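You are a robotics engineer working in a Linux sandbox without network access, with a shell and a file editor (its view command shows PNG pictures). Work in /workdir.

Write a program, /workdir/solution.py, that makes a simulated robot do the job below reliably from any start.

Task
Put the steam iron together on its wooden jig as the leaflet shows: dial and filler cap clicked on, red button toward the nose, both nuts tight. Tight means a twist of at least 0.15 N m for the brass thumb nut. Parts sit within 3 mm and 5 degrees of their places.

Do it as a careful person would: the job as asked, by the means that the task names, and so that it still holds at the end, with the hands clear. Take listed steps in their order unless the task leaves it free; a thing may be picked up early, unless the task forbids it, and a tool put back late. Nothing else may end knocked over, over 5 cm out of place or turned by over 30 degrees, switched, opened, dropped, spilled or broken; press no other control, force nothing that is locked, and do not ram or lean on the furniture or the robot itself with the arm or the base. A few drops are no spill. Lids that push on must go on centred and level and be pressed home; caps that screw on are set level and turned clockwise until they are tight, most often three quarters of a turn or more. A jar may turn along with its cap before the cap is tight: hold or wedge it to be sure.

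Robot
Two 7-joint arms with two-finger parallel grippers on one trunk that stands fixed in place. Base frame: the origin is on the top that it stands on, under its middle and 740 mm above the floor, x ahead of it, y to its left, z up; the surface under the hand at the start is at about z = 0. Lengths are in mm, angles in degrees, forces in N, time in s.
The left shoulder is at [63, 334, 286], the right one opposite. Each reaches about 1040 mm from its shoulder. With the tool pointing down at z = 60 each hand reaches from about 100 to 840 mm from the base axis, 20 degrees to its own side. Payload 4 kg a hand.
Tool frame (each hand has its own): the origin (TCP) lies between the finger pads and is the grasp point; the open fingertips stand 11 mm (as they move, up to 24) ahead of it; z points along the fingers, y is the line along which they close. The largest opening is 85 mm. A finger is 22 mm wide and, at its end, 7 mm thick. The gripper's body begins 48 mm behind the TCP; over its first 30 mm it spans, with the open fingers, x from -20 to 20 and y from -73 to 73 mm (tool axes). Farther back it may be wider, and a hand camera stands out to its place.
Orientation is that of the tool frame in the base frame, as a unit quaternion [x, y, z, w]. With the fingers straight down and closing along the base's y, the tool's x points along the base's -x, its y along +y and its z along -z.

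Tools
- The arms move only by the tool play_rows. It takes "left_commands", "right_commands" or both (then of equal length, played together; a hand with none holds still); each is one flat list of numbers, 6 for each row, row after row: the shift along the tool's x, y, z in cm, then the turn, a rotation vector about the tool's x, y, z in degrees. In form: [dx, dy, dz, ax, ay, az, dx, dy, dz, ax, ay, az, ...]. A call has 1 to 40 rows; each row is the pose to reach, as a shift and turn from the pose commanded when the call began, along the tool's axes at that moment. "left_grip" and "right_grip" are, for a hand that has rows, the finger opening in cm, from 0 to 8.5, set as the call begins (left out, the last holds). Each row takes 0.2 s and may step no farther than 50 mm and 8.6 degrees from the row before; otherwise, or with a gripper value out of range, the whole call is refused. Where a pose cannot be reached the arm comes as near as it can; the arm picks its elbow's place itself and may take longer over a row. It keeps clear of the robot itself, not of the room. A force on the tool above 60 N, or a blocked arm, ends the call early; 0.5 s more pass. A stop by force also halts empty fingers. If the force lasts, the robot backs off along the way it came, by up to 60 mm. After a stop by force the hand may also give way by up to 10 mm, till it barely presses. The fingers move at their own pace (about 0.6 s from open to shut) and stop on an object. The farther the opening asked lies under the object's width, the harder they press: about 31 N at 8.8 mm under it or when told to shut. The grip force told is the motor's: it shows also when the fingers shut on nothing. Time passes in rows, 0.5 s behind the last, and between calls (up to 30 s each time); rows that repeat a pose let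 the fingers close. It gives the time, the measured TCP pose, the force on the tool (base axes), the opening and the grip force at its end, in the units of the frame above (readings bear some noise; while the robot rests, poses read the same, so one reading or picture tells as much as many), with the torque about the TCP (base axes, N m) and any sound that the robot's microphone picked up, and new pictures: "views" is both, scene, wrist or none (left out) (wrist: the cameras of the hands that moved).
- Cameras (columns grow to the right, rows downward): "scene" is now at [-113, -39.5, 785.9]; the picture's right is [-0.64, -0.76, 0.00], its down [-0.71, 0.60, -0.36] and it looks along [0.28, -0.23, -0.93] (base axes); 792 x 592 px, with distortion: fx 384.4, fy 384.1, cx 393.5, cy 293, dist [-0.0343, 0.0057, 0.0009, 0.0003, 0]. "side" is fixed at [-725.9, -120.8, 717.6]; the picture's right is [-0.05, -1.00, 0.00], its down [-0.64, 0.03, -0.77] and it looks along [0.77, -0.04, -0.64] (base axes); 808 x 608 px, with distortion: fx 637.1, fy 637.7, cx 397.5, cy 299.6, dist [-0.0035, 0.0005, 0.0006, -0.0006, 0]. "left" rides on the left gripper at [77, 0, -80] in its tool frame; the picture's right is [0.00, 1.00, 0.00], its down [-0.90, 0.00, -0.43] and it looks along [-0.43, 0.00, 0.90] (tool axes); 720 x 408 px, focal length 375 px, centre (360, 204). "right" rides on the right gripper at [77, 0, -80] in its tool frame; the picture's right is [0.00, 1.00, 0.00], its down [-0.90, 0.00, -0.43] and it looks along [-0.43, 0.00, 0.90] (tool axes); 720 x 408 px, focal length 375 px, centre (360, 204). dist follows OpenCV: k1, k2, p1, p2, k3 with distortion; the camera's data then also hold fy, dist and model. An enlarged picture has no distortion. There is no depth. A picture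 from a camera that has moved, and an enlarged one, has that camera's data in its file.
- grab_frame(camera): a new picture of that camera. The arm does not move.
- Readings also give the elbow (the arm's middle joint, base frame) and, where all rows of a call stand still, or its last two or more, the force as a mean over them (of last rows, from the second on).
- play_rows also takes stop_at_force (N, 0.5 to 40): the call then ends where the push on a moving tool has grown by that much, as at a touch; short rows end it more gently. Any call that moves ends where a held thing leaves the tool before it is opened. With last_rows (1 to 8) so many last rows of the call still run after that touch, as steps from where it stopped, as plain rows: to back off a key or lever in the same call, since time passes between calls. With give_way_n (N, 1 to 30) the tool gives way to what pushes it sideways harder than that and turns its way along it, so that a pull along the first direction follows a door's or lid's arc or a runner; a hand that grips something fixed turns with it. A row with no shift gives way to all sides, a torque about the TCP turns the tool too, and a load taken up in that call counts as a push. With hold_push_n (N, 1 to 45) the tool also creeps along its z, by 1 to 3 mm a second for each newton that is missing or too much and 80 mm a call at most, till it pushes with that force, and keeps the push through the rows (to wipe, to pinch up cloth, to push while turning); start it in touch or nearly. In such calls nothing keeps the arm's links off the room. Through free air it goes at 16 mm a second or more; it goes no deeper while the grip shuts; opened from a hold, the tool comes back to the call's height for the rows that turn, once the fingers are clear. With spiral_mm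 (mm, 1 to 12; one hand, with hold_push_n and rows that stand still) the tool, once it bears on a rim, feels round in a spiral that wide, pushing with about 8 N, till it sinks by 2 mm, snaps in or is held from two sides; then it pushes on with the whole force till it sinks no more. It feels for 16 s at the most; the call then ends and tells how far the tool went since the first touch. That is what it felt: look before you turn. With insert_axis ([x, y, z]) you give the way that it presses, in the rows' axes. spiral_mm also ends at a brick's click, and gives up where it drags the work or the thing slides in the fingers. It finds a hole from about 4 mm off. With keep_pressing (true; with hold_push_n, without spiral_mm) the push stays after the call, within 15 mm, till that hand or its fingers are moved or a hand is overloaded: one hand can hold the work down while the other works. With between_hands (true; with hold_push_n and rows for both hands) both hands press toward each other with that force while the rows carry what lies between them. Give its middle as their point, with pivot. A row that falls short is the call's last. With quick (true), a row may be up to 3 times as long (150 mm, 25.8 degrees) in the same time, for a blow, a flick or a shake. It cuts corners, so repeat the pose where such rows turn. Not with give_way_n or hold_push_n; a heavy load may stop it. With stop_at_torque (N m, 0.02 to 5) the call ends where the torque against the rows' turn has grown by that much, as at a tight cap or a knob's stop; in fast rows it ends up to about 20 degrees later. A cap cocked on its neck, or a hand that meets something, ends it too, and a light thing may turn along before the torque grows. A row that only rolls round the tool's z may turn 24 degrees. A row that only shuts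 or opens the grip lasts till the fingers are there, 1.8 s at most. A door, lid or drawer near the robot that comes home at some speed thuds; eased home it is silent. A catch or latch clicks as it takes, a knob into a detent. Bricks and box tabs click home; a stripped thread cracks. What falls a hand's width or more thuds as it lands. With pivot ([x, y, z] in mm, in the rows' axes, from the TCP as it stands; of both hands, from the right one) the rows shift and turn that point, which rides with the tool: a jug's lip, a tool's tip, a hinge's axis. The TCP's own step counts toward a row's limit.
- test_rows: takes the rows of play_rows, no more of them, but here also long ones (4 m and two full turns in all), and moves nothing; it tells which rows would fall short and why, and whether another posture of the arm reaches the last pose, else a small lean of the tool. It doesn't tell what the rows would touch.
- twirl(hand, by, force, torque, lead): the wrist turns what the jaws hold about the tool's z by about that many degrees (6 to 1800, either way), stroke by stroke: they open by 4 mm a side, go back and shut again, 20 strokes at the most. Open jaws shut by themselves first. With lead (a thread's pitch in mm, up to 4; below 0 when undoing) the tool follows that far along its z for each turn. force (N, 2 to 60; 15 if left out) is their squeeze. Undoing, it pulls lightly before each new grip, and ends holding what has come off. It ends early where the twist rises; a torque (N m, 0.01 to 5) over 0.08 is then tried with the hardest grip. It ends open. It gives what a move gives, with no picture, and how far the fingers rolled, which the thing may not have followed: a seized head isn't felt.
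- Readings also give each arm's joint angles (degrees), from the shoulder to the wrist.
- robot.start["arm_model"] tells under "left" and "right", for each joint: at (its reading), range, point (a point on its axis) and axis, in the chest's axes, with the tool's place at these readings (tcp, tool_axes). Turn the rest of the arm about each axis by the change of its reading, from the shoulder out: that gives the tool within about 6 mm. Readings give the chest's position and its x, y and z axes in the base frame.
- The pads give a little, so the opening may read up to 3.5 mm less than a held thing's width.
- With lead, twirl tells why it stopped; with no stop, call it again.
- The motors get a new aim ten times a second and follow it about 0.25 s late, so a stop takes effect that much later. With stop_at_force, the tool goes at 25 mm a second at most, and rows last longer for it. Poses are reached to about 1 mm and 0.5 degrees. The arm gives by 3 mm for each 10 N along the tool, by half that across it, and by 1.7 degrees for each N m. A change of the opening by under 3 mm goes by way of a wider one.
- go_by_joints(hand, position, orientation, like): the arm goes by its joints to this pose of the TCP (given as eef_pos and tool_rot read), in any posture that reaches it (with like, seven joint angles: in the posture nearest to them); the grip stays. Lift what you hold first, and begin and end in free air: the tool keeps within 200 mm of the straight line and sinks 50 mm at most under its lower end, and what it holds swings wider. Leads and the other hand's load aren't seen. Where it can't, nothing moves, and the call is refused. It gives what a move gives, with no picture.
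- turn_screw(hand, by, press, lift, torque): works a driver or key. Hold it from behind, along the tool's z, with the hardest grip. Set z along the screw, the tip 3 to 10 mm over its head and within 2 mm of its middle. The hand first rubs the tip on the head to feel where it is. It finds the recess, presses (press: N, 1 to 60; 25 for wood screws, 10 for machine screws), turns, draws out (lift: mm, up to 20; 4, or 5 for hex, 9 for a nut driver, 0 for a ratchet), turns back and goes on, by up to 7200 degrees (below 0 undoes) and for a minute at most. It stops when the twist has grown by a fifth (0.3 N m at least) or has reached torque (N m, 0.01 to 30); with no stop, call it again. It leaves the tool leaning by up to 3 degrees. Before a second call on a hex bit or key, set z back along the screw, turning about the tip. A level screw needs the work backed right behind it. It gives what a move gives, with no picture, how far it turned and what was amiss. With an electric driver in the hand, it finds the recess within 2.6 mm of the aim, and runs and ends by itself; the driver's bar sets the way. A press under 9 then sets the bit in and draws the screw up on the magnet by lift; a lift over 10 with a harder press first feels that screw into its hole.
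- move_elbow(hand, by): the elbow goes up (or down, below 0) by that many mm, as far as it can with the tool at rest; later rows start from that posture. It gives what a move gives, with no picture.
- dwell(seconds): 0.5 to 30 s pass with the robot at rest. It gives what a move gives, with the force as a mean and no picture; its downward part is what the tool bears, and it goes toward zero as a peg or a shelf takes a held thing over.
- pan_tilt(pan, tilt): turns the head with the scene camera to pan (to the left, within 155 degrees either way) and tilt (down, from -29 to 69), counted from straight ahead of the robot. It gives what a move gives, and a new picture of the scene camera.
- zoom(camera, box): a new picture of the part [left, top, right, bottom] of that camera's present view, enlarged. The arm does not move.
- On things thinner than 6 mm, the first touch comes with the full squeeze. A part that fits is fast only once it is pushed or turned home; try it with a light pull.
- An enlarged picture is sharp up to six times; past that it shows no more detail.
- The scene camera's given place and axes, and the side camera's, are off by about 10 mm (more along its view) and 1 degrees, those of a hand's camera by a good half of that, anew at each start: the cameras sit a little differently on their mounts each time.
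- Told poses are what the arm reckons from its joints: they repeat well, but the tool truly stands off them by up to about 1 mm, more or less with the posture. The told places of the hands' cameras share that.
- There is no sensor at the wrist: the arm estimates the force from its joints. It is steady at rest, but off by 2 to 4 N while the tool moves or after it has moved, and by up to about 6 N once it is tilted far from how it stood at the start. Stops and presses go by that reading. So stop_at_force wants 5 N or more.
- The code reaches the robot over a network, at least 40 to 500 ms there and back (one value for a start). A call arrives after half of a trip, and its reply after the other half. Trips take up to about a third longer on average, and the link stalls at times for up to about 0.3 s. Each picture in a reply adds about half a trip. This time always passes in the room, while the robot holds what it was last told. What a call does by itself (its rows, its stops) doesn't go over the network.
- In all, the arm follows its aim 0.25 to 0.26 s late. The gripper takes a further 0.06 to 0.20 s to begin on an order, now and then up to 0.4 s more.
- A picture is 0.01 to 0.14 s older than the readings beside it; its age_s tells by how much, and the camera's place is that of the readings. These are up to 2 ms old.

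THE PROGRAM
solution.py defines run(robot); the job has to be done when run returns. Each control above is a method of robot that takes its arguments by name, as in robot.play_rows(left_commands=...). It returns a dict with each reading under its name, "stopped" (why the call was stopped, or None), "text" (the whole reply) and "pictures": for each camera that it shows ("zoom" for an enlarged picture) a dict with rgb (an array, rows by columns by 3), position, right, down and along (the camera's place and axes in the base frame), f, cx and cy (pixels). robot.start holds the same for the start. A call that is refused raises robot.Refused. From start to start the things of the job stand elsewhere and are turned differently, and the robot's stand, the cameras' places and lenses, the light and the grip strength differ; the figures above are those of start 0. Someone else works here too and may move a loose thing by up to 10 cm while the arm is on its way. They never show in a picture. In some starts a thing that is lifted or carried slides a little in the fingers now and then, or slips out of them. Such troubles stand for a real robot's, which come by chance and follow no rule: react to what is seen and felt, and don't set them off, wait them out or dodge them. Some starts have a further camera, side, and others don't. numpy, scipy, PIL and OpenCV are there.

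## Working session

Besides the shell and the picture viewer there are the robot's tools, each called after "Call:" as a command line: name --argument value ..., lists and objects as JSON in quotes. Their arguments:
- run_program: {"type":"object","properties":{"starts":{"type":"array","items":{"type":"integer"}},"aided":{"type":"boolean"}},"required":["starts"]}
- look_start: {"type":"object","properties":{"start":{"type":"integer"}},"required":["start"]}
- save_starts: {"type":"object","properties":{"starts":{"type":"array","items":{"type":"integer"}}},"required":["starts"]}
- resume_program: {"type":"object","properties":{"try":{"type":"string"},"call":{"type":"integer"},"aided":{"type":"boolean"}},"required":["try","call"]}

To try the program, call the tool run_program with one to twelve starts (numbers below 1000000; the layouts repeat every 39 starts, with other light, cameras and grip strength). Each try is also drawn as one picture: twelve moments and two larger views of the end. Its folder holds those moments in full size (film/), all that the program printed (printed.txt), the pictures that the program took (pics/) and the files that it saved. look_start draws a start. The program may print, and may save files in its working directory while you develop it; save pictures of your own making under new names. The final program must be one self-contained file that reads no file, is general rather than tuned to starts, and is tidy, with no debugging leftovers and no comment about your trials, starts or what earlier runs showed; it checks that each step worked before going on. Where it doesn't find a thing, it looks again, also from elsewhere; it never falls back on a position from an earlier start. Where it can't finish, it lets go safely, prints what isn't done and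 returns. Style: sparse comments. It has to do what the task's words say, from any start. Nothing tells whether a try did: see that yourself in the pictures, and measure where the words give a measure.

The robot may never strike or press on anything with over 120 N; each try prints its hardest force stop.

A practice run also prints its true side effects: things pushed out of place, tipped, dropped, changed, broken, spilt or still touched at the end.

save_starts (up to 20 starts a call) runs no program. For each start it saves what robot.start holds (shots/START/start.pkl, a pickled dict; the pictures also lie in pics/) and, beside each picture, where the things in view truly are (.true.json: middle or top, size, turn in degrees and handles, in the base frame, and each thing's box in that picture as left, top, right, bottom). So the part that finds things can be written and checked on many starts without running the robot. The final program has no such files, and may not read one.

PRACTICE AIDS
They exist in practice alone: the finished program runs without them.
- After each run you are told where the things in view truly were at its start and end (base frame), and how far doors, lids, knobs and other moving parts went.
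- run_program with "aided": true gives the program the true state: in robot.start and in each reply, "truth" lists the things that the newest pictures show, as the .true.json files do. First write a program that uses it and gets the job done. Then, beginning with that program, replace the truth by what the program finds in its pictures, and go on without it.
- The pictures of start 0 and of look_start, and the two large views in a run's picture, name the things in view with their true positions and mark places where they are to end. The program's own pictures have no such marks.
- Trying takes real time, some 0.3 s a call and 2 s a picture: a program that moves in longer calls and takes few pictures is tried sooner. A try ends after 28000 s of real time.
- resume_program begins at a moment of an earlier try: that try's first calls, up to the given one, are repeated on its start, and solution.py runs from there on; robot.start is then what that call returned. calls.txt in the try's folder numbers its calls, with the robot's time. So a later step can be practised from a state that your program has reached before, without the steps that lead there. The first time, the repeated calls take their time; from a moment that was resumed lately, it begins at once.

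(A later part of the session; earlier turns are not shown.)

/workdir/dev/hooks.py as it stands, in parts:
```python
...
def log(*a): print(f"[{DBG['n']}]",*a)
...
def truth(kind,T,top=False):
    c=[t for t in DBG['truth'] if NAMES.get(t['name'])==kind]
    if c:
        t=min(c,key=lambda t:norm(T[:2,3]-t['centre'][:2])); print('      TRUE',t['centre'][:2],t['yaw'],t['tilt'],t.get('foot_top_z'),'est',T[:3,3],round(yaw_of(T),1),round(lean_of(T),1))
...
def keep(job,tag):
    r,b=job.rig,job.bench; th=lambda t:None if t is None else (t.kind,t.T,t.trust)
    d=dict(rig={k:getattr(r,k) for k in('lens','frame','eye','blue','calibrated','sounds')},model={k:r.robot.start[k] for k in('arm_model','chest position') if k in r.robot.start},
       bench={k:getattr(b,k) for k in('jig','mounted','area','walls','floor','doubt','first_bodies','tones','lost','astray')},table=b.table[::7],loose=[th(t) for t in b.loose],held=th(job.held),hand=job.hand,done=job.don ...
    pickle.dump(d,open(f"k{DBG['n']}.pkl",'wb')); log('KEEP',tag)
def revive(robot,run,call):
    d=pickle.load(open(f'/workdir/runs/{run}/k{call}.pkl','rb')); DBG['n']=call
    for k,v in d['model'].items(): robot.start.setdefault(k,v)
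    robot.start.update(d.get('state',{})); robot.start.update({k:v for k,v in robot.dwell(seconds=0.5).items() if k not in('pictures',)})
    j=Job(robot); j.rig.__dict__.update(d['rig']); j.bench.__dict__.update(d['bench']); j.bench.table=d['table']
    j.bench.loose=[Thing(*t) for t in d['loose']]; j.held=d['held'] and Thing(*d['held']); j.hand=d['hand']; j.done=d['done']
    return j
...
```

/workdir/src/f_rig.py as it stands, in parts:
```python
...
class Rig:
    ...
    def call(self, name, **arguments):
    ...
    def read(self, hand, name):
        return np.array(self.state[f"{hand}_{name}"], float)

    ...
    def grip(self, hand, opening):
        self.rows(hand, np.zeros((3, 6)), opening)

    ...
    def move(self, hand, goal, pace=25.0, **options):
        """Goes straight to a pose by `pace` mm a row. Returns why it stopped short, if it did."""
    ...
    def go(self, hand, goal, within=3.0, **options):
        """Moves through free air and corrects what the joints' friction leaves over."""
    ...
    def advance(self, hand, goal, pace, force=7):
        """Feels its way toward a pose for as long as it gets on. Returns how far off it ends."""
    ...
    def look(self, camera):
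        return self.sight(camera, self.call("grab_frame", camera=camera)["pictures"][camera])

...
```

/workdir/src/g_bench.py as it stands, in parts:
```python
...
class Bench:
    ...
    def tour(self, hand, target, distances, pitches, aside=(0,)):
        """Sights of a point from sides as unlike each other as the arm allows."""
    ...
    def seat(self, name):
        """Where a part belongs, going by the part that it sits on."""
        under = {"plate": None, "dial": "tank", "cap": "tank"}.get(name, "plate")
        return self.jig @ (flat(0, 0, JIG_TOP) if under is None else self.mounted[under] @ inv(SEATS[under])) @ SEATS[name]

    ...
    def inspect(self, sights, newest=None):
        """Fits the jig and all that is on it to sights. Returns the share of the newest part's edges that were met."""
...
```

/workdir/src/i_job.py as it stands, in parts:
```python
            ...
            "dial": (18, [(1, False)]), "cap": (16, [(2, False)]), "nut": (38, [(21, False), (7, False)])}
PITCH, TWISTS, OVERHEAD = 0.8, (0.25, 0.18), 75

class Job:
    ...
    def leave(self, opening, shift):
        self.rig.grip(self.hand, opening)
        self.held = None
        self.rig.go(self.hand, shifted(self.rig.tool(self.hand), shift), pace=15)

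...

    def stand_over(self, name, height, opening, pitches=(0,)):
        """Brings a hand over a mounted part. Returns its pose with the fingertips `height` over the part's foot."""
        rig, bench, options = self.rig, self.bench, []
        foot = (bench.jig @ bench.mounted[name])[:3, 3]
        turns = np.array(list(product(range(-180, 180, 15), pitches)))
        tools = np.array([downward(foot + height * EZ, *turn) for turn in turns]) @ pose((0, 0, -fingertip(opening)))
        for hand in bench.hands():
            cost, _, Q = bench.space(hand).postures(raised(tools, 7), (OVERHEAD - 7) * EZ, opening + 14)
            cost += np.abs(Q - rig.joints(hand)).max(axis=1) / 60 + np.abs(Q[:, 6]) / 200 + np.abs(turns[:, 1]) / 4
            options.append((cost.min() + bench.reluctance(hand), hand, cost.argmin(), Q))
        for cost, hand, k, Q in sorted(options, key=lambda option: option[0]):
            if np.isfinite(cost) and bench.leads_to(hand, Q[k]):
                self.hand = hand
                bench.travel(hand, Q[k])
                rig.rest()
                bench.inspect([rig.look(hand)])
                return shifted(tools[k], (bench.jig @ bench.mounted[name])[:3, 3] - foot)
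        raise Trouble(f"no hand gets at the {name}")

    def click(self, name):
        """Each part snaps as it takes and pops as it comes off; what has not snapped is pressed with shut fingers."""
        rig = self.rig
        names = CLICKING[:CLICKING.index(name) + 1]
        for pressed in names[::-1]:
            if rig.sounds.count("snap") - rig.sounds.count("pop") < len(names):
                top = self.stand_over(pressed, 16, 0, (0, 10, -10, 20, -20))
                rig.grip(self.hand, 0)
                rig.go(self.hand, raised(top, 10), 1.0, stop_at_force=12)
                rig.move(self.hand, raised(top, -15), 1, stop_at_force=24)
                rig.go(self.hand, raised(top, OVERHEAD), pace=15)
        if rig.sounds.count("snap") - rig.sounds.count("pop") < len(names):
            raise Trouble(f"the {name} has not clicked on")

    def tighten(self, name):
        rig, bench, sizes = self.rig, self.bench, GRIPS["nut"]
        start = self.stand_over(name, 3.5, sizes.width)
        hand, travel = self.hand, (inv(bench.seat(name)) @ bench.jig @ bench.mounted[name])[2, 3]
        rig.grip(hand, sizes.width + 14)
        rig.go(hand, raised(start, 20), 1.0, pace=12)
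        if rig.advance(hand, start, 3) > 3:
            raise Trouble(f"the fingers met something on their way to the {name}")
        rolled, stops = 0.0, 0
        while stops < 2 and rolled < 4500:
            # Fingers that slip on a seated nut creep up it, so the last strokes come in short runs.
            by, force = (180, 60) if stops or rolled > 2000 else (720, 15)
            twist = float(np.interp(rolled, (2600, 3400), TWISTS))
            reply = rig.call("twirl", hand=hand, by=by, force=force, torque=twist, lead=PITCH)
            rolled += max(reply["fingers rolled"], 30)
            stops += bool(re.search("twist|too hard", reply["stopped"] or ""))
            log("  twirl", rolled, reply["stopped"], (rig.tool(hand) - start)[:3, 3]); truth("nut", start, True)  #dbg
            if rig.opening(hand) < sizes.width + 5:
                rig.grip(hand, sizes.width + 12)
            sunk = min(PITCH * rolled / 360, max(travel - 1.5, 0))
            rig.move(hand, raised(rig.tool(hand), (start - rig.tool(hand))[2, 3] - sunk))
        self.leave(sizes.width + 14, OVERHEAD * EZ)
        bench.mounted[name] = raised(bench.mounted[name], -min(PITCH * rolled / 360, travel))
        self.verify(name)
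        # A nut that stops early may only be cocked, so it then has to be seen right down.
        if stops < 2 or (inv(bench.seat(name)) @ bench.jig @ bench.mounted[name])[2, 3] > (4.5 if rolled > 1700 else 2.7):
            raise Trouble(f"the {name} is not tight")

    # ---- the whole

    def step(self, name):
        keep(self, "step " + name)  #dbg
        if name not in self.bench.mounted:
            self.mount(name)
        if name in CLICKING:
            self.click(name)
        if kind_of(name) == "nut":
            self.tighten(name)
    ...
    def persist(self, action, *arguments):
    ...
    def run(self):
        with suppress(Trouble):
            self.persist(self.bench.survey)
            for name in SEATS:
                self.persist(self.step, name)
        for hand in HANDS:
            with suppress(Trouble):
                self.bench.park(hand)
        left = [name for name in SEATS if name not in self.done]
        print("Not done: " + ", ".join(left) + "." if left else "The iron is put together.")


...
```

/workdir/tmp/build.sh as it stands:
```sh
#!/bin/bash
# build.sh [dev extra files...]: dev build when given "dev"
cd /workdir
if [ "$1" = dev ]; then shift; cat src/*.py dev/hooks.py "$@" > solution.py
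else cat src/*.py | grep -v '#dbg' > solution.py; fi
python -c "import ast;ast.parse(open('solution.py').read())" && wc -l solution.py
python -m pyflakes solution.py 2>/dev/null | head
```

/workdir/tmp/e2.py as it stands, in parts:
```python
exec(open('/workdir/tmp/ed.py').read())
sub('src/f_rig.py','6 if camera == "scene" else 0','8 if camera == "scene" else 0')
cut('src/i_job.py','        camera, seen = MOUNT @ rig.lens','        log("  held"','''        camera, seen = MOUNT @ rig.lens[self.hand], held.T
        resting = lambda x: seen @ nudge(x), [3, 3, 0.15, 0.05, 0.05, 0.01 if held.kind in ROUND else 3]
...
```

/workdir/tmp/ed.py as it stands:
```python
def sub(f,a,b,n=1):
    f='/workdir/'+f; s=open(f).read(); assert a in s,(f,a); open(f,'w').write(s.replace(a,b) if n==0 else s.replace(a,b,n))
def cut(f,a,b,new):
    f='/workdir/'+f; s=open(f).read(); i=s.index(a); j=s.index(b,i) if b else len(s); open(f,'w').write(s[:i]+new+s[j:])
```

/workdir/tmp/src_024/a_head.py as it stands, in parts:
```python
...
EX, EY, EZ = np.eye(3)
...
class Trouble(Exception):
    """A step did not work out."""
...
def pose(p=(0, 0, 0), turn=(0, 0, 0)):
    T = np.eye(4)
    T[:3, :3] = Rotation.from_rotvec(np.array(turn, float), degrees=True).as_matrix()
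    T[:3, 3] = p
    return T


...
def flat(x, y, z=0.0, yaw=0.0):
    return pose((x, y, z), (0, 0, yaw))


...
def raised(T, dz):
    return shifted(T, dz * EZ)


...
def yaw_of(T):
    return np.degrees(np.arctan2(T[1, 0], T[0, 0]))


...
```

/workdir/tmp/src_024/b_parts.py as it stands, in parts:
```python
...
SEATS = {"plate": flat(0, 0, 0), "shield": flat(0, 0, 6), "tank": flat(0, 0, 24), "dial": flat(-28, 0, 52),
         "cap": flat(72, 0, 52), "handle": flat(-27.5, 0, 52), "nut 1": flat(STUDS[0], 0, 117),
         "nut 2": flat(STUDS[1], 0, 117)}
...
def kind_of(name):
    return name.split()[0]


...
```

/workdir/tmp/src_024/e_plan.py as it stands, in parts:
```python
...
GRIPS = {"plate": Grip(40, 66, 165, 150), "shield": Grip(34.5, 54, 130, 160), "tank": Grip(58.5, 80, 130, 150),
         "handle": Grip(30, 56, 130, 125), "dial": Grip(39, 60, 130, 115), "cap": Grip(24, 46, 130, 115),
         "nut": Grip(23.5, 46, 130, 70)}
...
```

View /workdir/tmp/m.png

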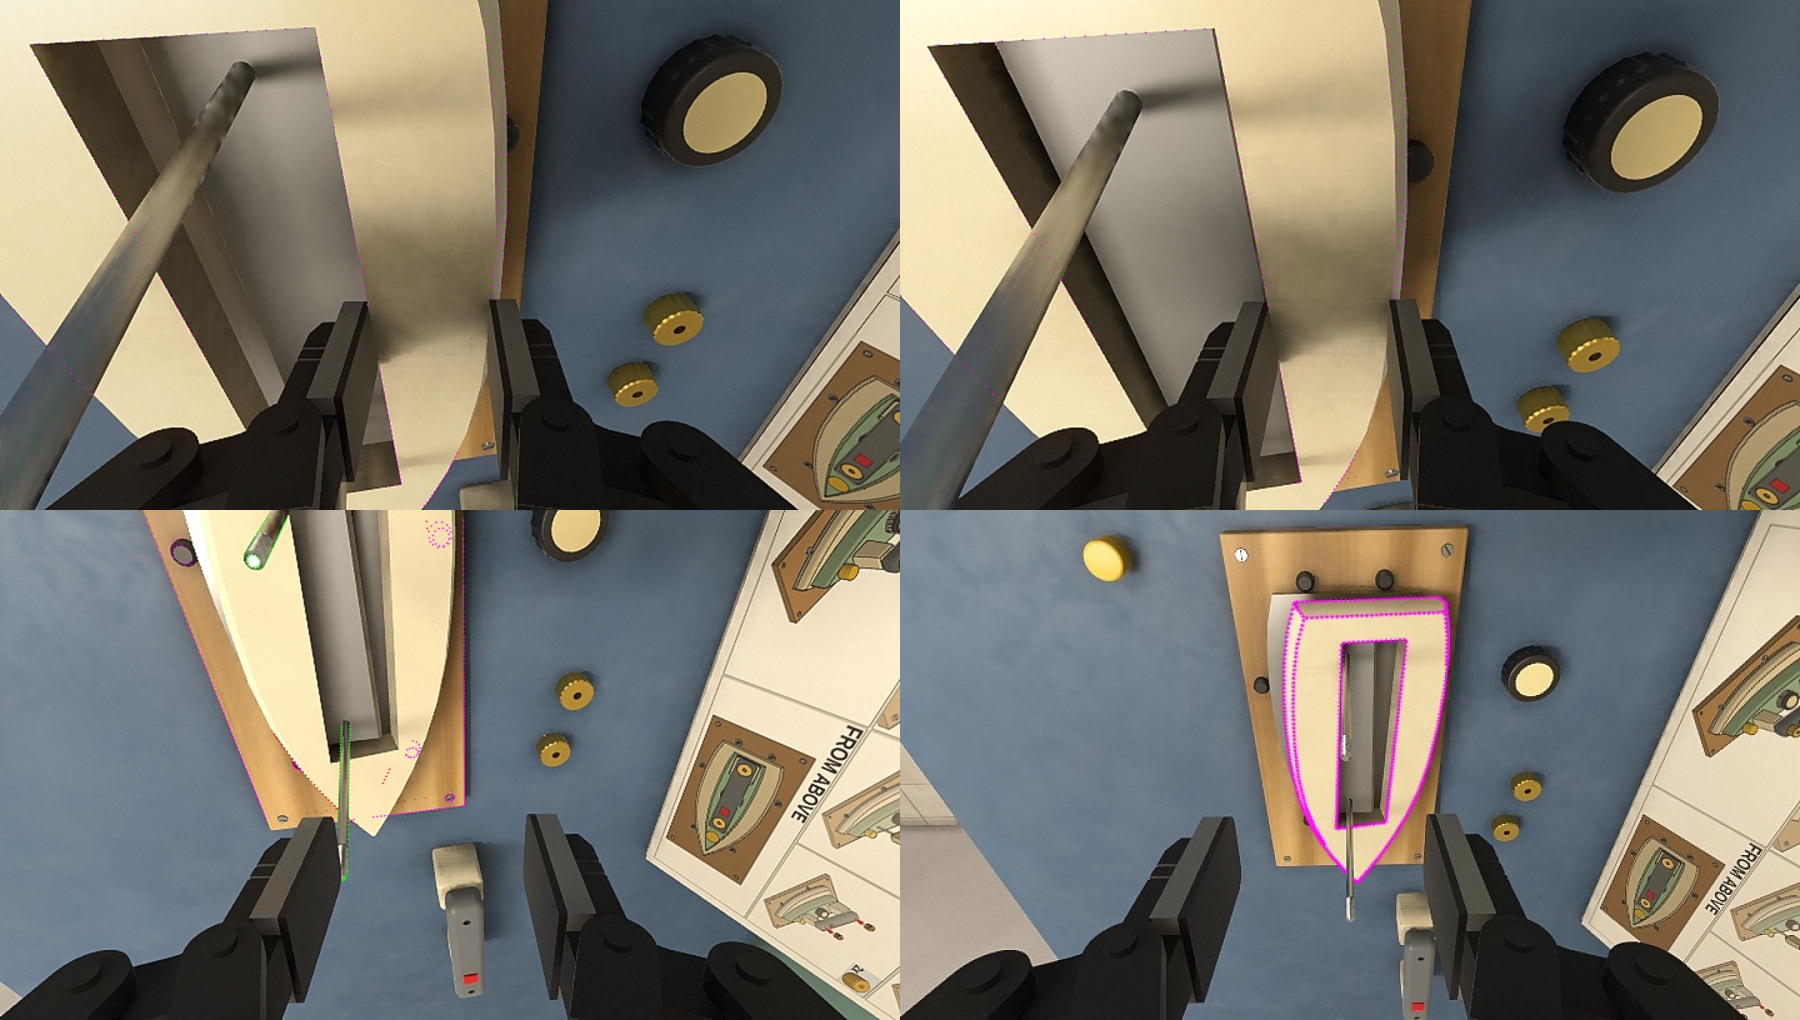

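```bash
cd /workdir && cp -r src tmp/src_025 && cat > tmp/e3.py <<'E'
exec(open('/workdir/tmp/ed.py').read())
sub('src/i_job.py','''    def stand_over(self, name, height, opening, pitches=(0,)):
''','''    def stand_over(self, name, height, opening, pitches=(0,), yaws=range(-180, 180, 15)):
''')
sub('src/i_job.py','list(product(range(-180, 180, 15), pitches))','list(product(yaws, pitches))')
sub('src/i_job.py','''    def click(self, name):''','''    def straddle(self, name, height, *ways):
        """Lowers open fingers around a mounted part. Returns the tool's pose."""
        width = GRIPS[kind_of(name)].width
        tool = self.stand_over(name, height, width, *ways)
        self.rig.grip(self.hand, width + 14)
        self.rig.go(self.hand, raised(tool, 26), 1.0, pace=12)
        if self.rig.advance(self.hand, tool, 3) > 3:
            raise Trouble(f"the fingers met something on their way to the {name}")
        return tool

    def click(self, name):''')
cut('src/i_job.py','        start = self.stand_over(name, 3.5','        rolled, stops = 0.0','''        start = self.straddle(name, 3.5)
        hand, travel = self.hand, (inv(bench.seat(name)) @ bench.jig @ bench.mounted[name])[2, 3]
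''')
sub('src/i_job.py','''    # ---- the whole
''','''    def square(self):
        """Tightening swings the iron round between the jig's pegs. If the cap is then out of line, it is turned back."""
        rig, bench = self.rig, self.bench
        for _ in range(3):
            for sight in islice(bench.tour(self.hand, bench.seat("cap")[:3, 3], (250, 310), (0, 25)), 3):
                bench.inspect([sight])
            swing = np.degrees(bench.mounted["cap"][1, 3] / (SEATS["cap"] - SEATS["handle"])[0, 3])
            log("square", round(swing, 2), *[f"{n[:2]}{(inv(SEATS[n]) @ T)[:2, 3]}{yaw_of(T):.1f}" for n, T in bench.mounted.items()], bench.jig[:2, 3]); [truth(k, bench.jig @ T) for k, T in (("cap", SEATS["cap"]), ("nut", SEATS["nut 1"]), ("nut", SEATS["nut 2"]))]  #dbg
            if abs(swing) < SWING:
                return
            yaw = yaw_of(bench.jig @ bench.mounted["handle"])
            self.straddle("handle", 46, (0, 10, -10), (yaw, yaw + 180))
            rig.grip(self.hand, 0)
            pivot = bench.seat("handle")
            back = pivot @ flat(0, 0, 0, -np.clip(swing, -1.5, 1.5)) @ inv(pivot)
            rig.move(self.hand, back @ rig.tool(self.hand))
            self.leave(GRIPS["handle"].width + 14, OVERHEAD * EZ)

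    # ---- the whole
''')
sub('src/i_job.py','PITCH, TWISTS, OVERHEAD = 0.8, (0.25, 0.18), 75','PITCH, TWISTS, OVERHEAD, SWING = 0.8, (0.25, 0.18), 75, 1.0')
sub('src/i_job.py','''                self.persist(self.step, name)
''','''                self.persist(self.step, name)
            keep(self, "square")  #dbg
            self.persist(self.square)
''')
E
python tmp/e3.py; cat > dev/res.py <<'E'

def run(robot):
    import io,sys,traceback,time
    out=sys.stdout; sys.stdout=f=open('log.txt','w',buffering=1); t0=time.time()
    j=revive(robot,*RESUME); j.bench.survey=lambda:None; step=j.step
    j.step=lambda name: None if name in j.done else step(name)
    try:
        j.run()
        if globals().get('AFTER'): AFTER(j)
    except Exception: traceback.print_exc(file=f)
    sys.stdout=out; L=open('log.txt').read().split('\n')
    print(' '.join(l[:70].replace('Setback: ','') for l in L if l.startswith(('Setback','Not done','The iron')) or 'Error' in l)[-500:],f'{time.time()-t0:.0f}s')
E
cat > dev/cfg.py <<'E'
RESUME=('025_start75',347); SWING=0.6
def AFTER(j):
    for n in ('nut 1','nut 2'):
        s=j.straddle(n,3.5); truth('nut',s)
        r=j.rig.call('twirl',hand=j.hand,by=90,force=60,torque=0.17,lead=0.8); log('test',r['fingers rolled'],r['stopped']); j.leave(38,75*EZ); j.rig.look(j.hand); truth('nut',s)
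E
tmp/build.sh dev dev/cfg.py dev/res.py
```

```text
2156 solution.py
```

Call:
resume_program --try "025_start75" --call 347 --aided true

```text
start 75: the program ran to its end; ended at 1248 s after 135 calls; force stops 0; side effects: none; picture: runs/026_start75/film.png
truly, at the start (base frame, mm): sole plate middle [110.0, -170.0, 67.0], turned -17.0 degrees; cream heat shield middle [792.0, -143.0, 9.0], turned 0.0 degrees; green water tank middle [197.0, 12.0, 19.0], turned 24.0 degrees; grey handle middle [832.0, 33.0, 33.0], turned 138.0 degrees; black heat dial middle [652.0, 88.0, 8.0], turned 162.0 degrees; yellow filler cap middle [523.0, 152.0, 8.0], turned -155.0 degrees; brass thumb nut middle [304.0, 193.0, 7.0], turned -105.0 degrees; brass thumb nut middle [554.0, 91.0, 7.0], turned -113.0 degrees; leaflet middle [576.0, 303.0, 133.0], turned -3.0 degrees
truly, at the end (base frame, mm): sole plate middle [510.0, -40.0, 79.0], turned 0.0 degrees; cream heat shield middle [510.0, -40.0, 27.0], turned 0.0 degrees; green water tank middle [509.0, -40.0, 54.0], turned 0.0 degrees; grey handle middle [482.0, -41.0, 97.0], turned 0.0 degrees; black heat dial middle [482.0, -40.0, 72.0], turned 131.0 degrees; yellow filler cap middle [582.0, -40.0, 72.0], turned -170.0 degrees; brass thumb nut middle [545.0, -40.0, 136.0], turned 104.0 degrees; brass thumb nut middle [420.0, -40.0, 136.0], turned 156.0 degrees; leaflet middle [576.0, 303.0, 133.0], turned -3.0 degrees
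The iron is put together. 427s
```

```bash
cd /workdir && awk '/TRUE/{sub(/^ +/," "); sub(/ est.*/,""); printf "%s",$0; next}{printf "\n%s",substr($0,1,260)}' runs/026_start75/log.txt | sed -n '/KEEP square/,$p' | grep -v -E "inspect|studs" | cut -c1-420
```

```text
[407] KEEP square
[416] square -0.94 pl[ 0.06 -0.48]-0.1 sh[ 0.95 -0.05]-0.8 ta[-0.03 -0.4 ]-1.1 di[ 0.38 -0.65]0.5 ca[ 0.29 -1.63]0.2 ha[ 0.04 -0.52]-0.5 nu[-0.27  0.9 ]0.1 nu[-0.04 -0.31]-0.8 [511.26 -38.98] TRUE [582.0, -42.0] -171.0 0 [64.0, 80.0] TRUE [420.0, -39.0] 162.0 0 [130.0, 143.0] TRUE [545.0, -41.0] 103.0 0 [130.0, 143.0]
[435] square -0.66 pl[ 0.   -0.86]-0.4 sh[ 0.47 -1.15]-0.3 ta[ 0.02 -0.62]-0.6 di[ 0.34 -1.01]0.5 ca[ 0.32 -1.15]0.2 ha[ 0.59 -0.58]-0.2 nu[-0.1   0.38]0.1 nu[-0.06 -0.37]-0.8 [511.26 -38.98] TRUE [582.0, -41.0] -170.0 0 [64.0, 80.0] TRUE [420.0, -41.0] 163.0 0 [130.0, 143.0] TRUE [545.0, -40.0] 104.0 0 [130.0, 143.0]
[458] square -0.27 pl[-0.25 -0.07]0.3 sh[0.7  0.33]0.1 ta[0.39 0.25]-0.2 di[ 0.37 -0.32]0.5 ca[ 0.25 -0.46]0.2 ha[ 0.33 -0.22]0.0 nu[-0.13  0.05]0.1 nu[-0.07  0.34]-0.8 [511.26 -38.98] TRUE [582.0, -40.0] -170.0 0 [64.0, 80.0] TRUE [420.0, -39.0] 163.0 0 [130.0, 143.0] TRUE [545.0, -39.0] 104.0 0 [130.0, 143.0]
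The iron is put together.
[468]  > twirl {'hand': 'left', 'by': 90, 'force': 60, 'torque': 0.17, 'lead': 0.8} t 1217.1 [420.  -39.2 158.7] F [-0.6  1.3 -0.2] w 34.8 0.0 | the twist at the wrist rose to the torque asked for | fingers rolled: 1.0 / strokes: 2 / stopped: the twist at the 
[468] test 1.0 the twist at the wrist rose to the torque asked for TRUE [420.0, -39.0] 156.0 0 [130.0, 143.0]
[478]  > twirl {'hand': 'left', 'by': 90, 'force': 60, 'torque': 0.17, 'lead': 0.8} t 1243.8 [545.7 -40.3 158.5] F [-0.6 -0.5 -0.3] w 35.9 0.1 | the twist at the wrist rose to the torque asked for | fingers rolled: 2.0 / strokes: 2 / stopped: the twist at the 
[478] test 2.0 the twist at the wrist rose to the torque asked for TRUE [545.0, -40.0] 104.0 0 [130.0, 143.0]
```

```bash
cd /workdir && ls && wc -l src/* && cat tmp/build.sh && cat src/a_head.py src/b_mesh.py src/b_parts.py
```

```text
dev
pics
runs
shots
solution.py
src
start0
tmp
    95 src/a_head.py
    77 src/b_mesh.py
   122 src/b_parts.py
    99 src/c_view.py
   196 src/c_zfind.py
    56 src/c_zlocate.py
    94 src/d_arm.py
   179 src/e_plan.py
   152 src/f_rig.py
   420 src/g_bench.py
   142 src/h_choose.py
   453 src/i_job.py
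  2085 total
#!/bin/bash
# build.sh [dev extra files...]: dev build when given "dev"
cd /workdir
if [ "$1" = dev ]; then shift; cat src/*.py dev/hooks.py "$@" > solution.py
else cat src/*.py | grep -v '#dbg' > solution.py; fi
python -c "import ast;ast.parse(open('solution.py').read())" && wc -l solution.py
python -m pyflakes solution.py 2>/dev/null | head
"""Puts the steam iron together on its jig. Lengths in mm, angles in degrees, poses as 4x4 matrices."""
import re
from collections import Counter, namedtuple
from contextlib import suppress
from dataclasses import dataclass
from itertools import chain, islice, product

import cv2
import numpy as np
from numpy.linalg import inv, norm
from scipy.sparse.csgraph import dijkstra
from scipy.spatial import KDTree
from scipy.spatial.distance import cdist
from scipy.spatial.transform import Rotation

HANDS = ("left", "right")
EX, EY, EZ = np.eye(3)
RANDOM = np.random.default_rng(0)


class Trouble(Exception):
    """A step did not work out."""


def other_than(hand):
    return HANDS[1 - HANDS.index(hand)]


def pose(p=(0, 0, 0), turn=(0, 0, 0)):
    T = np.eye(4)
    T[:3, :3] = Rotation.from_rotvec(np.array(turn, float), degrees=True).as_matrix()
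    T[:3, 3] = p
    return T


def nudge(x):
    return pose(x[:3], x[3:6])


def flat(x, y, z=0.0, yaw=0.0):
    return pose((x, y, z), (0, 0, yaw))


def downward(p, yaw, pitch=0.0, roll=0.0):
    """Fingers down, the camera toward yaw. Pitch raises the camera's side."""
    return pose(p, (0, 0, yaw)) @ np.diag([1.0, -1, -1, 1]) @ pose(turn=(0, pitch, 0)) @ pose(turn=(roll, 0, 0))


def raised(T, dz):
    return shifted(T, dz * EZ)


def shifted(T, by):
    T = T.copy()
    T[..., :3, 3] += by
    return T


def apply(T, points):
    return np.asarray(points, float) @ T[:3, :3].T + T[:3, 3]


def turn_of(T):
    return Rotation.from_matrix(T[:3, :3]).as_rotvec(degrees=True)


def yaw_of(T):
    return np.degrees(np.arctan2(T[1, 0], T[0, 0]))


def lean_of(T):
    return np.degrees(np.arccos(np.clip(T[2, 2], -1, 1)))


def levelled(T):
    return flat(*T[:2, 3], 0, yaw_of(T))


def unit(v):
    return v / (norm(v, axis=-1, keepdims=True) + 1e-12)


def wrap(angle):
    return (angle + 180) % 360 - 180


def apart(A, B):
    """The distance and the angle between two poses."""
    return norm(A[:3, 3] - B[:3, 3]), norm(turn_of(inv(A) @ B))


def placed(T, balls):
    """Balls (x, y, z, radius) carried by one pose or by many."""
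    centres = balls[:, :3] @ np.swapaxes(T[..., :3, :3], -1, -2) + T[..., None, :3, 3]
    return np.concatenate([centres, np.broadcast_to(balls[:, 3:], (*centres.shape[:-1], 1))], axis=-1)

# ---------------------------------------------------------------- shapes

def ring(xy, z):
    return np.c_[xy, np.full(len(xy), float(z))]


def circle(x, y, r, z, n=20):
    a = np.arange(n) * 2 * np.pi / n
    return ring(np.c_[x + r * np.cos(a), y + r * np.sin(a)], z)


def rect(x0, x1, half, z, r=0.0):
    if not r:
        return outline([x0, x1], [half, half], z)
    c, s = r * np.cos(np.radians([[0, 30, 60, 90], [90, 60, 30, 0]]))
    return outline(np.r_[x0 + r - c, x1 - r + s], half - r + np.r_[s, c], z)


def outline(xs, halves, z):
    xs, halves = np.array(xs, float), np.array(halves, float)
    return ring(np.c_[np.r_[xs, xs[::-1]], np.r_[-halves, halves[::-1]]], z)


def lathe(x, y, profile, n=20):
    return [circle(x, y, r, z, n) for r, z in profile]


class Shape:
    """Convex solids (stacks of rings) and flat marks (ring, +1 if darker inside), sampled along their edges."""

    def __init__(self, solids, marks=(), spacing=3.0, counts=None):
        self.planes, edges = [], []
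        for k, rings in enumerate(solids):
            V = np.array(rings)
            W = np.roll(V, -1, axis=1)
            side = unit(np.cross(W[:-1] - V[1:], W[1:] - V[:-1]))
            lid = np.tile(EZ, (1, V.shape[1], 1))
            face = np.concatenate([-lid, side, lid])
            for a, b, n1, n2 in ((V, W, face[:-1], face[1:]), (V[:-1], V[1:], side, np.roll(side, 1, axis=1))):
                e = np.concatenate([a, b, n1, n2], axis=2).reshape(-1, 12)
                edges.append(np.c_[e, np.full(len(e), k), np.zeros(len(e))])
            normals = np.r_[side.reshape(-1, 3), [-EZ, EZ]]
            self.planes.append((normals, (normals @ V.reshape(-1, 3).T).max(axis=1)))
        for V, polarity in marks:
            up = np.tile(EZ if V[0, 2] > 0 else -EZ, (len(V), 1))
            edges.append(np.c_[V, np.roll(V, -1, axis=0), up, up, np.full(len(V), -1), np.full(len(V), polarity)])
        e = np.concatenate(edges)
        span = e[:, 3:6] - e[:, :3]
        self.counts = np.maximum(1, np.round(norm(span, axis=1) / spacing)).astype(int) if counts is None else counts
        i = np.repeat(np.arange(len(e)), self.counts)
        along = (np.arange(len(i)) - (np.cumsum(self.counts) - self.counts)[i] + 0.5) / self.counts[i]
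        self.points, self.tangents = e[i, :3] + span[i] * along[:, None], unit(span)[i]
        self.n1, self.n2, self.owner, self.polarity = e[i, 6:9], e[i, 9:12], e[i, 12], e[i, 13]
        self.sharp = ((self.n1 * self.n2).sum(axis=1) < 0.62) | (self.owner < 0)

    def holds(self, points, margin=0.0):
        return np.any([(points @ normals.T < offsets + margin).all(axis=-1) for normals, offsets in self.planes], axis=0)

    def hides(self, points, eye, owner=None):
        hidden = np.zeros(len(points), bool)
        for k, (normals, offsets) in enumerate(self.planes):
            a = points @ normals.T - offsets + 0.3
            b = normals @ eye - offsets + 0.3
            t = a / np.where(np.abs(a - b) < 1e-9, 1e-9, a - b)
            enter = np.where(a > 0, np.where(b < 0, t, 2), 0).max(axis=1)
            leave = np.where((b > 0) & (a <= 0), t, 1).min(axis=1)
            hidden |= (enter < leave) & (True if owner is None else owner != k)
        return hidden

    def seen_from(self, eye):
        ray = unit(eye - self.points)
        a, b = (ray * self.n1).sum(axis=1), (ray * self.n2).sum(axis=1)
        end_on = np.abs((ray * self.tangents).sum(axis=1)) > 0.975
        i = np.flatnonzero(~end_on & ((a * b < 0) | (self.sharp & (a > 0.1) & (b > 0.1))))
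        return i[~self.hides(self.points[i], eye, self.owner[i])]


# The iron's frame: x toward the nose, z up from the sole's underside. Each part's own frame has its foot at z = 0.
STATIONS = np.array([0, 17, 37, 61, 90, 120, 147.5, 173, 195, 215, 232, 250]) / 250
BEAM = np.array([45.9, 50.9, 53.7, 55, 54.9, 52.9, 48.25, 40.7, 31.8, 22.1, 12.5, 1]) / 55
JIG_TOP, STUDS, STUD_TOP = 12.0, (-90.0, 35.0), 134.0
COARSE = [0, 3, 6, 11]


def boat(x0, x1, half, z, pick=slice(None)):
    return outline(x0 + STATIONS[pick] * (x1 - x0), BEAM[pick] * half, z)


def box(x0, x1, half, z0, z1):
    return [rect(x0, x1, half, z0), rect(x0, x1, half, z1)]


def bar(x0, x1, half, z0, z1, r):
    steps = [(r - r * np.cos(a), r - r * np.sin(a)) for a in np.radians([0, 30, 60, 86])]
    levels = [(inset, z0 + dz) for inset, dz in steps[::-1]] + [(inset, z1 - dz) for inset, dz in steps]
    return [rect(x0 + inset, x1 - inset, half - inset, z, r - inset) for inset, z in levels]


BOARD = [rect(-160, 140, 75, 0), rect(-160, 140, 75, 10.8), rect(-158.8, 138.8, 73.8, JIG_TOP)]
PEGS = [lathe(x, side * y, [(5.9, JIG_TOP), (5.9, 15.5), (4.3, 18.2)], 12)
        for x, y in ((-132.1, 25), (-60.1, 62.3), (75.2, 37.3)) for side in (1, -1)]
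SCREWS = [(circle(x, y, 3.9, 12.5, 10), 0) for x in (-148, 128) for y in (63, -63)]
RODS = [lathe(x, 0, [(2.45, 22), (2.45, STUD_TOP - 2), (1.45, STUD_TOP)], 12) for x in STUDS]
POSTS = [box(x - 2.5, x + 2.5, 2.5, 22, STUD_TOP) for x in STUDS]
SHAPES = {
    "jig": Shape([BOARD] + PEGS, [(boat(-125, 125, 55, 12.1), 1)] + SCREWS),
    "plate": Shape([[boat(-122.4, 122.4, 53.5, 0), boat(-125, 125, 55, 6)],
                    box(-105, 50, 20, 6, 18) + [rect(-103, 48, 18, 22)]] + RODS),
    "studs": Shape(RODS, (), 1),
    "shield": Shape([[boat(-125, 125, 55, 0), boat(-125, 125, 55, 11.7), boat(-121.7, 120.8, 51.4, 18)]],
                    [(rect(-105.6, 50.6, 20.55, 18), 0)]),
    "tank": Shape([[boat(-113.6, 111.7, 29.35, 0), boat(-113.6, 111.7, 29.35, 22.7), boat(-110.1, 107.8, 25.95, 28)],
                   lathe(72, 0, [(7.5, 28), (7.5, 32.6), (4, 35)]), lathe(-28, 0, [(3.95, 28), (3.95, 34.8), (2.15, 37)])],
                  [(circle(x, 0, 3.3, 28, 40), 1) for x in STUDS] + [(circle(72, 0, 3.4, 35.1), 1)], 2.5),
    "handle": Shape([bar(-81.5, 78.6, 15, 42.5, 66.9, 7.15),
                     [rect(-84.5, -41.2, 19.3, 1.5, 4.8), rect(-81.5, -45.1, 19.2, 36.5, 4.8)],
                     [rect(47.5, 81, 13.6, 1.5, 4.8), rect(50, 76, 14, 36.5, 4.8)]],
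                    [(circle(x, 0, 3.23, 66.8, 24), 0) for x in (-62.5, 62.5)] + [(rect(25.5, 41.5, 6.87, 67.2), 0)], 1.5),
    "dial": Shape([lathe(0, 0, [(19.4, 0), (19.4, 7), (19, 13), (18.4, 15), (16.5, 16)], 36)],
                  [(circle(0, 0, 13, 16.1, 60), -1), (circle(0, 0, 4.2, 0), 0)], 1.5),
    "cap": Shape([lathe(0, 0, [(12, 0), (12, 14), (11.4, 15.4), (10, 16)], 48)], [(circle(0, 0, 7.8, 0, 30), 0)], 1.5),
    "nut": Shape([lathe(0, 0, [(11.4, 0), (11.4, 12.5), (11.1, 13)], 48)], [(circle(0, 0, 2.85, z, 30), z > 0) for z in (0, 13)], 1.5),
    "leaflet": Shape([[rect(-210, 210, 2, 0) + [0, -94, 0], rect(-210, 210, 2, 265) + [0, 58, 0]]], (), 12),
}
HULLS = {
    "jig": Shape([box(-160, 140, 75, 0, 14)] + [lathe(*peg[0].mean(axis=0)[:2], [(8, 12), (8, 18)], 4) for peg in PEGS], (), 10),
    "plate": Shape([[boat(-125, 130, 57, z, COARSE) for z in (0, 6)], box(-105, 50, 20, 6, 22)] + POSTS, (), 20),
    "shield": Shape([[r + [0, y, 0] for r in box(-125, 50, 17.2, 0, 18)] for y in (37.8, -37.8)]
                    + [box(-125, -105.5, 46, 0, 18), [outline([50, 127], [46, 5], z) for z in (0, 18)]], (), 20),
    "tank": Shape([[boat(-113, 117, 31, z, COARSE) for z in (0, 29)], box(-32, -24, 4, 28, 37), box(64, 80, 8, 28, 35)], (), 20),
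    "handle": Shape([box(-82, 79, 15, 41, 66), box(-85, -41, 20, 0, 41), box(47, 81, 14, 0, 41)], (), 20),
    "dial": Shape([lathe(0, 0, [(21, 0), (21, 16)], 8)], (), 20),
    "cap": Shape([lathe(0, 0, [(13, 0), (13, 16)], 8)], (), 20),
    "nut": Shape([lathe(0, 0, [(13, 0), (13, 13)], 8)], (), 20),
    "leaflet": Shape([[rect(-210, 210, 96, 0), rect(-210, 210, 3, 265) + [0, 58, 0]]], (), 20),
}
SEATS = {"plate": flat(0, 0, 0), "shield": flat(0, 0, 6), "tank": flat(0, 0, 24), "dial": flat(-28, 0, 52),
         "cap": flat(72, 0, 52), "handle": flat(-27.5, 0, 52), "nut 1": flat(STUDS[0], 0, 117),
         "nut 2": flat(STUDS[1], 0, 117)}
# The height and the lean that a seated part may seem to have.
SEATED = {"plate": (3, 1), "shield": (4.5, 2.5), "tank": (6, 3.5), "handle": (6, 3.5), "dial": (6, 5), "cap": (6, 5),
          "nut": (9, 5)}
ROUND, CLICKING = ("dial", "cap", "nut"), ("dial", "cap")
OVERTURN = pose((0, 0, 16), (180, 0, 0))
THREADED = {"tank": 28.0, "handle": 66.8}  # the heights of the rims of their holes


def kind_of(name):
    return name.split()[0]


def flesh(kind):
    """Points spread through a part's body."""
    shape = SHAPES[kind]
    points = np.random.default_rng(0).uniform(shape.points.min(axis=0), shape.points.max(axis=0), (8000, 3))
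    return points[shape.holds(points) & HULLS[kind].holds(points)][:150]


# ---------------------------------------------------------------- the robot's body

MOUNT = pose((77, 0, -80), (0, -25.5, 0)) @ pose(turn=(0, 0, 90))


def fingertip(opening):
    """How far the fingertips stand ahead of the TCP: they swing forward as they shut."""
    return np.sqrt(57.15 ** 2 - (opening / 2 - 5.15) ** 2) - 32.26


def fingers(opening):
    """The fingers as solids in the tool's frame, a little too large, to mask them in the hand's pictures."""
    tip, y = fingertip(opening), opening / 2
    solids = []
    for side in (1, -1):
        solids.append([r + [0, side * (y + 7), 0] for r in box(-13.5, 13.5, 9.5, tip - 40, tip + 2.5)])
        solids.append([r + [0, side * (y + 14), 0] for r in box(-22, 22, 22, tip - 75, tip - 33)])
    return Shape(solids, (), 100)


def hand_balls(opening):
    """Rows of x, y, z, radius that fill the hand, in the tool's frame."""
    tip, y = fingertip(opening), opening / 2
    balls = [(0, 0, -z, 40) for z in (100, 130, 160)] + [(0, 0, -z, 47) for z in (200, 240, 275)]
    balls += [(85, 0, -100, 23), (55, 0, -115, 10), (55, 0, -155, 22)]
    for s in (1, -1):
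        balls += [(x, s * (y + 4), tip - 4, 4) for x in (-7, 7)]
        balls += [(x, s * (y + 6.5), tip - z, 7) for x in (-4, 4) for z in (13, 23, 33)]
        balls += [(x, s * b, z, 12) for x in (-9, 9) for b, z in ((y + 18, tip - 47), (y / 2 + 38, -58), (55, -80))]
        balls += [(0, s * 18, -72, 25), (-42, s * 7, -96, 16), (-42, s * 7, -112, 16), (55, s * 32, -155, 22)]
    return np.array(balls, float)


def capsule(a, b, radius, n):
    return np.c_[np.linspace(a, b, n), np.full(n, radius)]


MAST = np.r_[capsule((0, 0, 5), (0, 0, 45), 52, 3), capsule((-105, 11, 105), (54, 11, 105), 16, 11),
             capsule((-105, -11, 105), (54, -11, 105), 16, 11), [(-85, 0, 110, 40)],
             capsule((-5, 0, 130), (-157, 0, 720), 26, 24), [(-120, 0, 770, 85)]]
```

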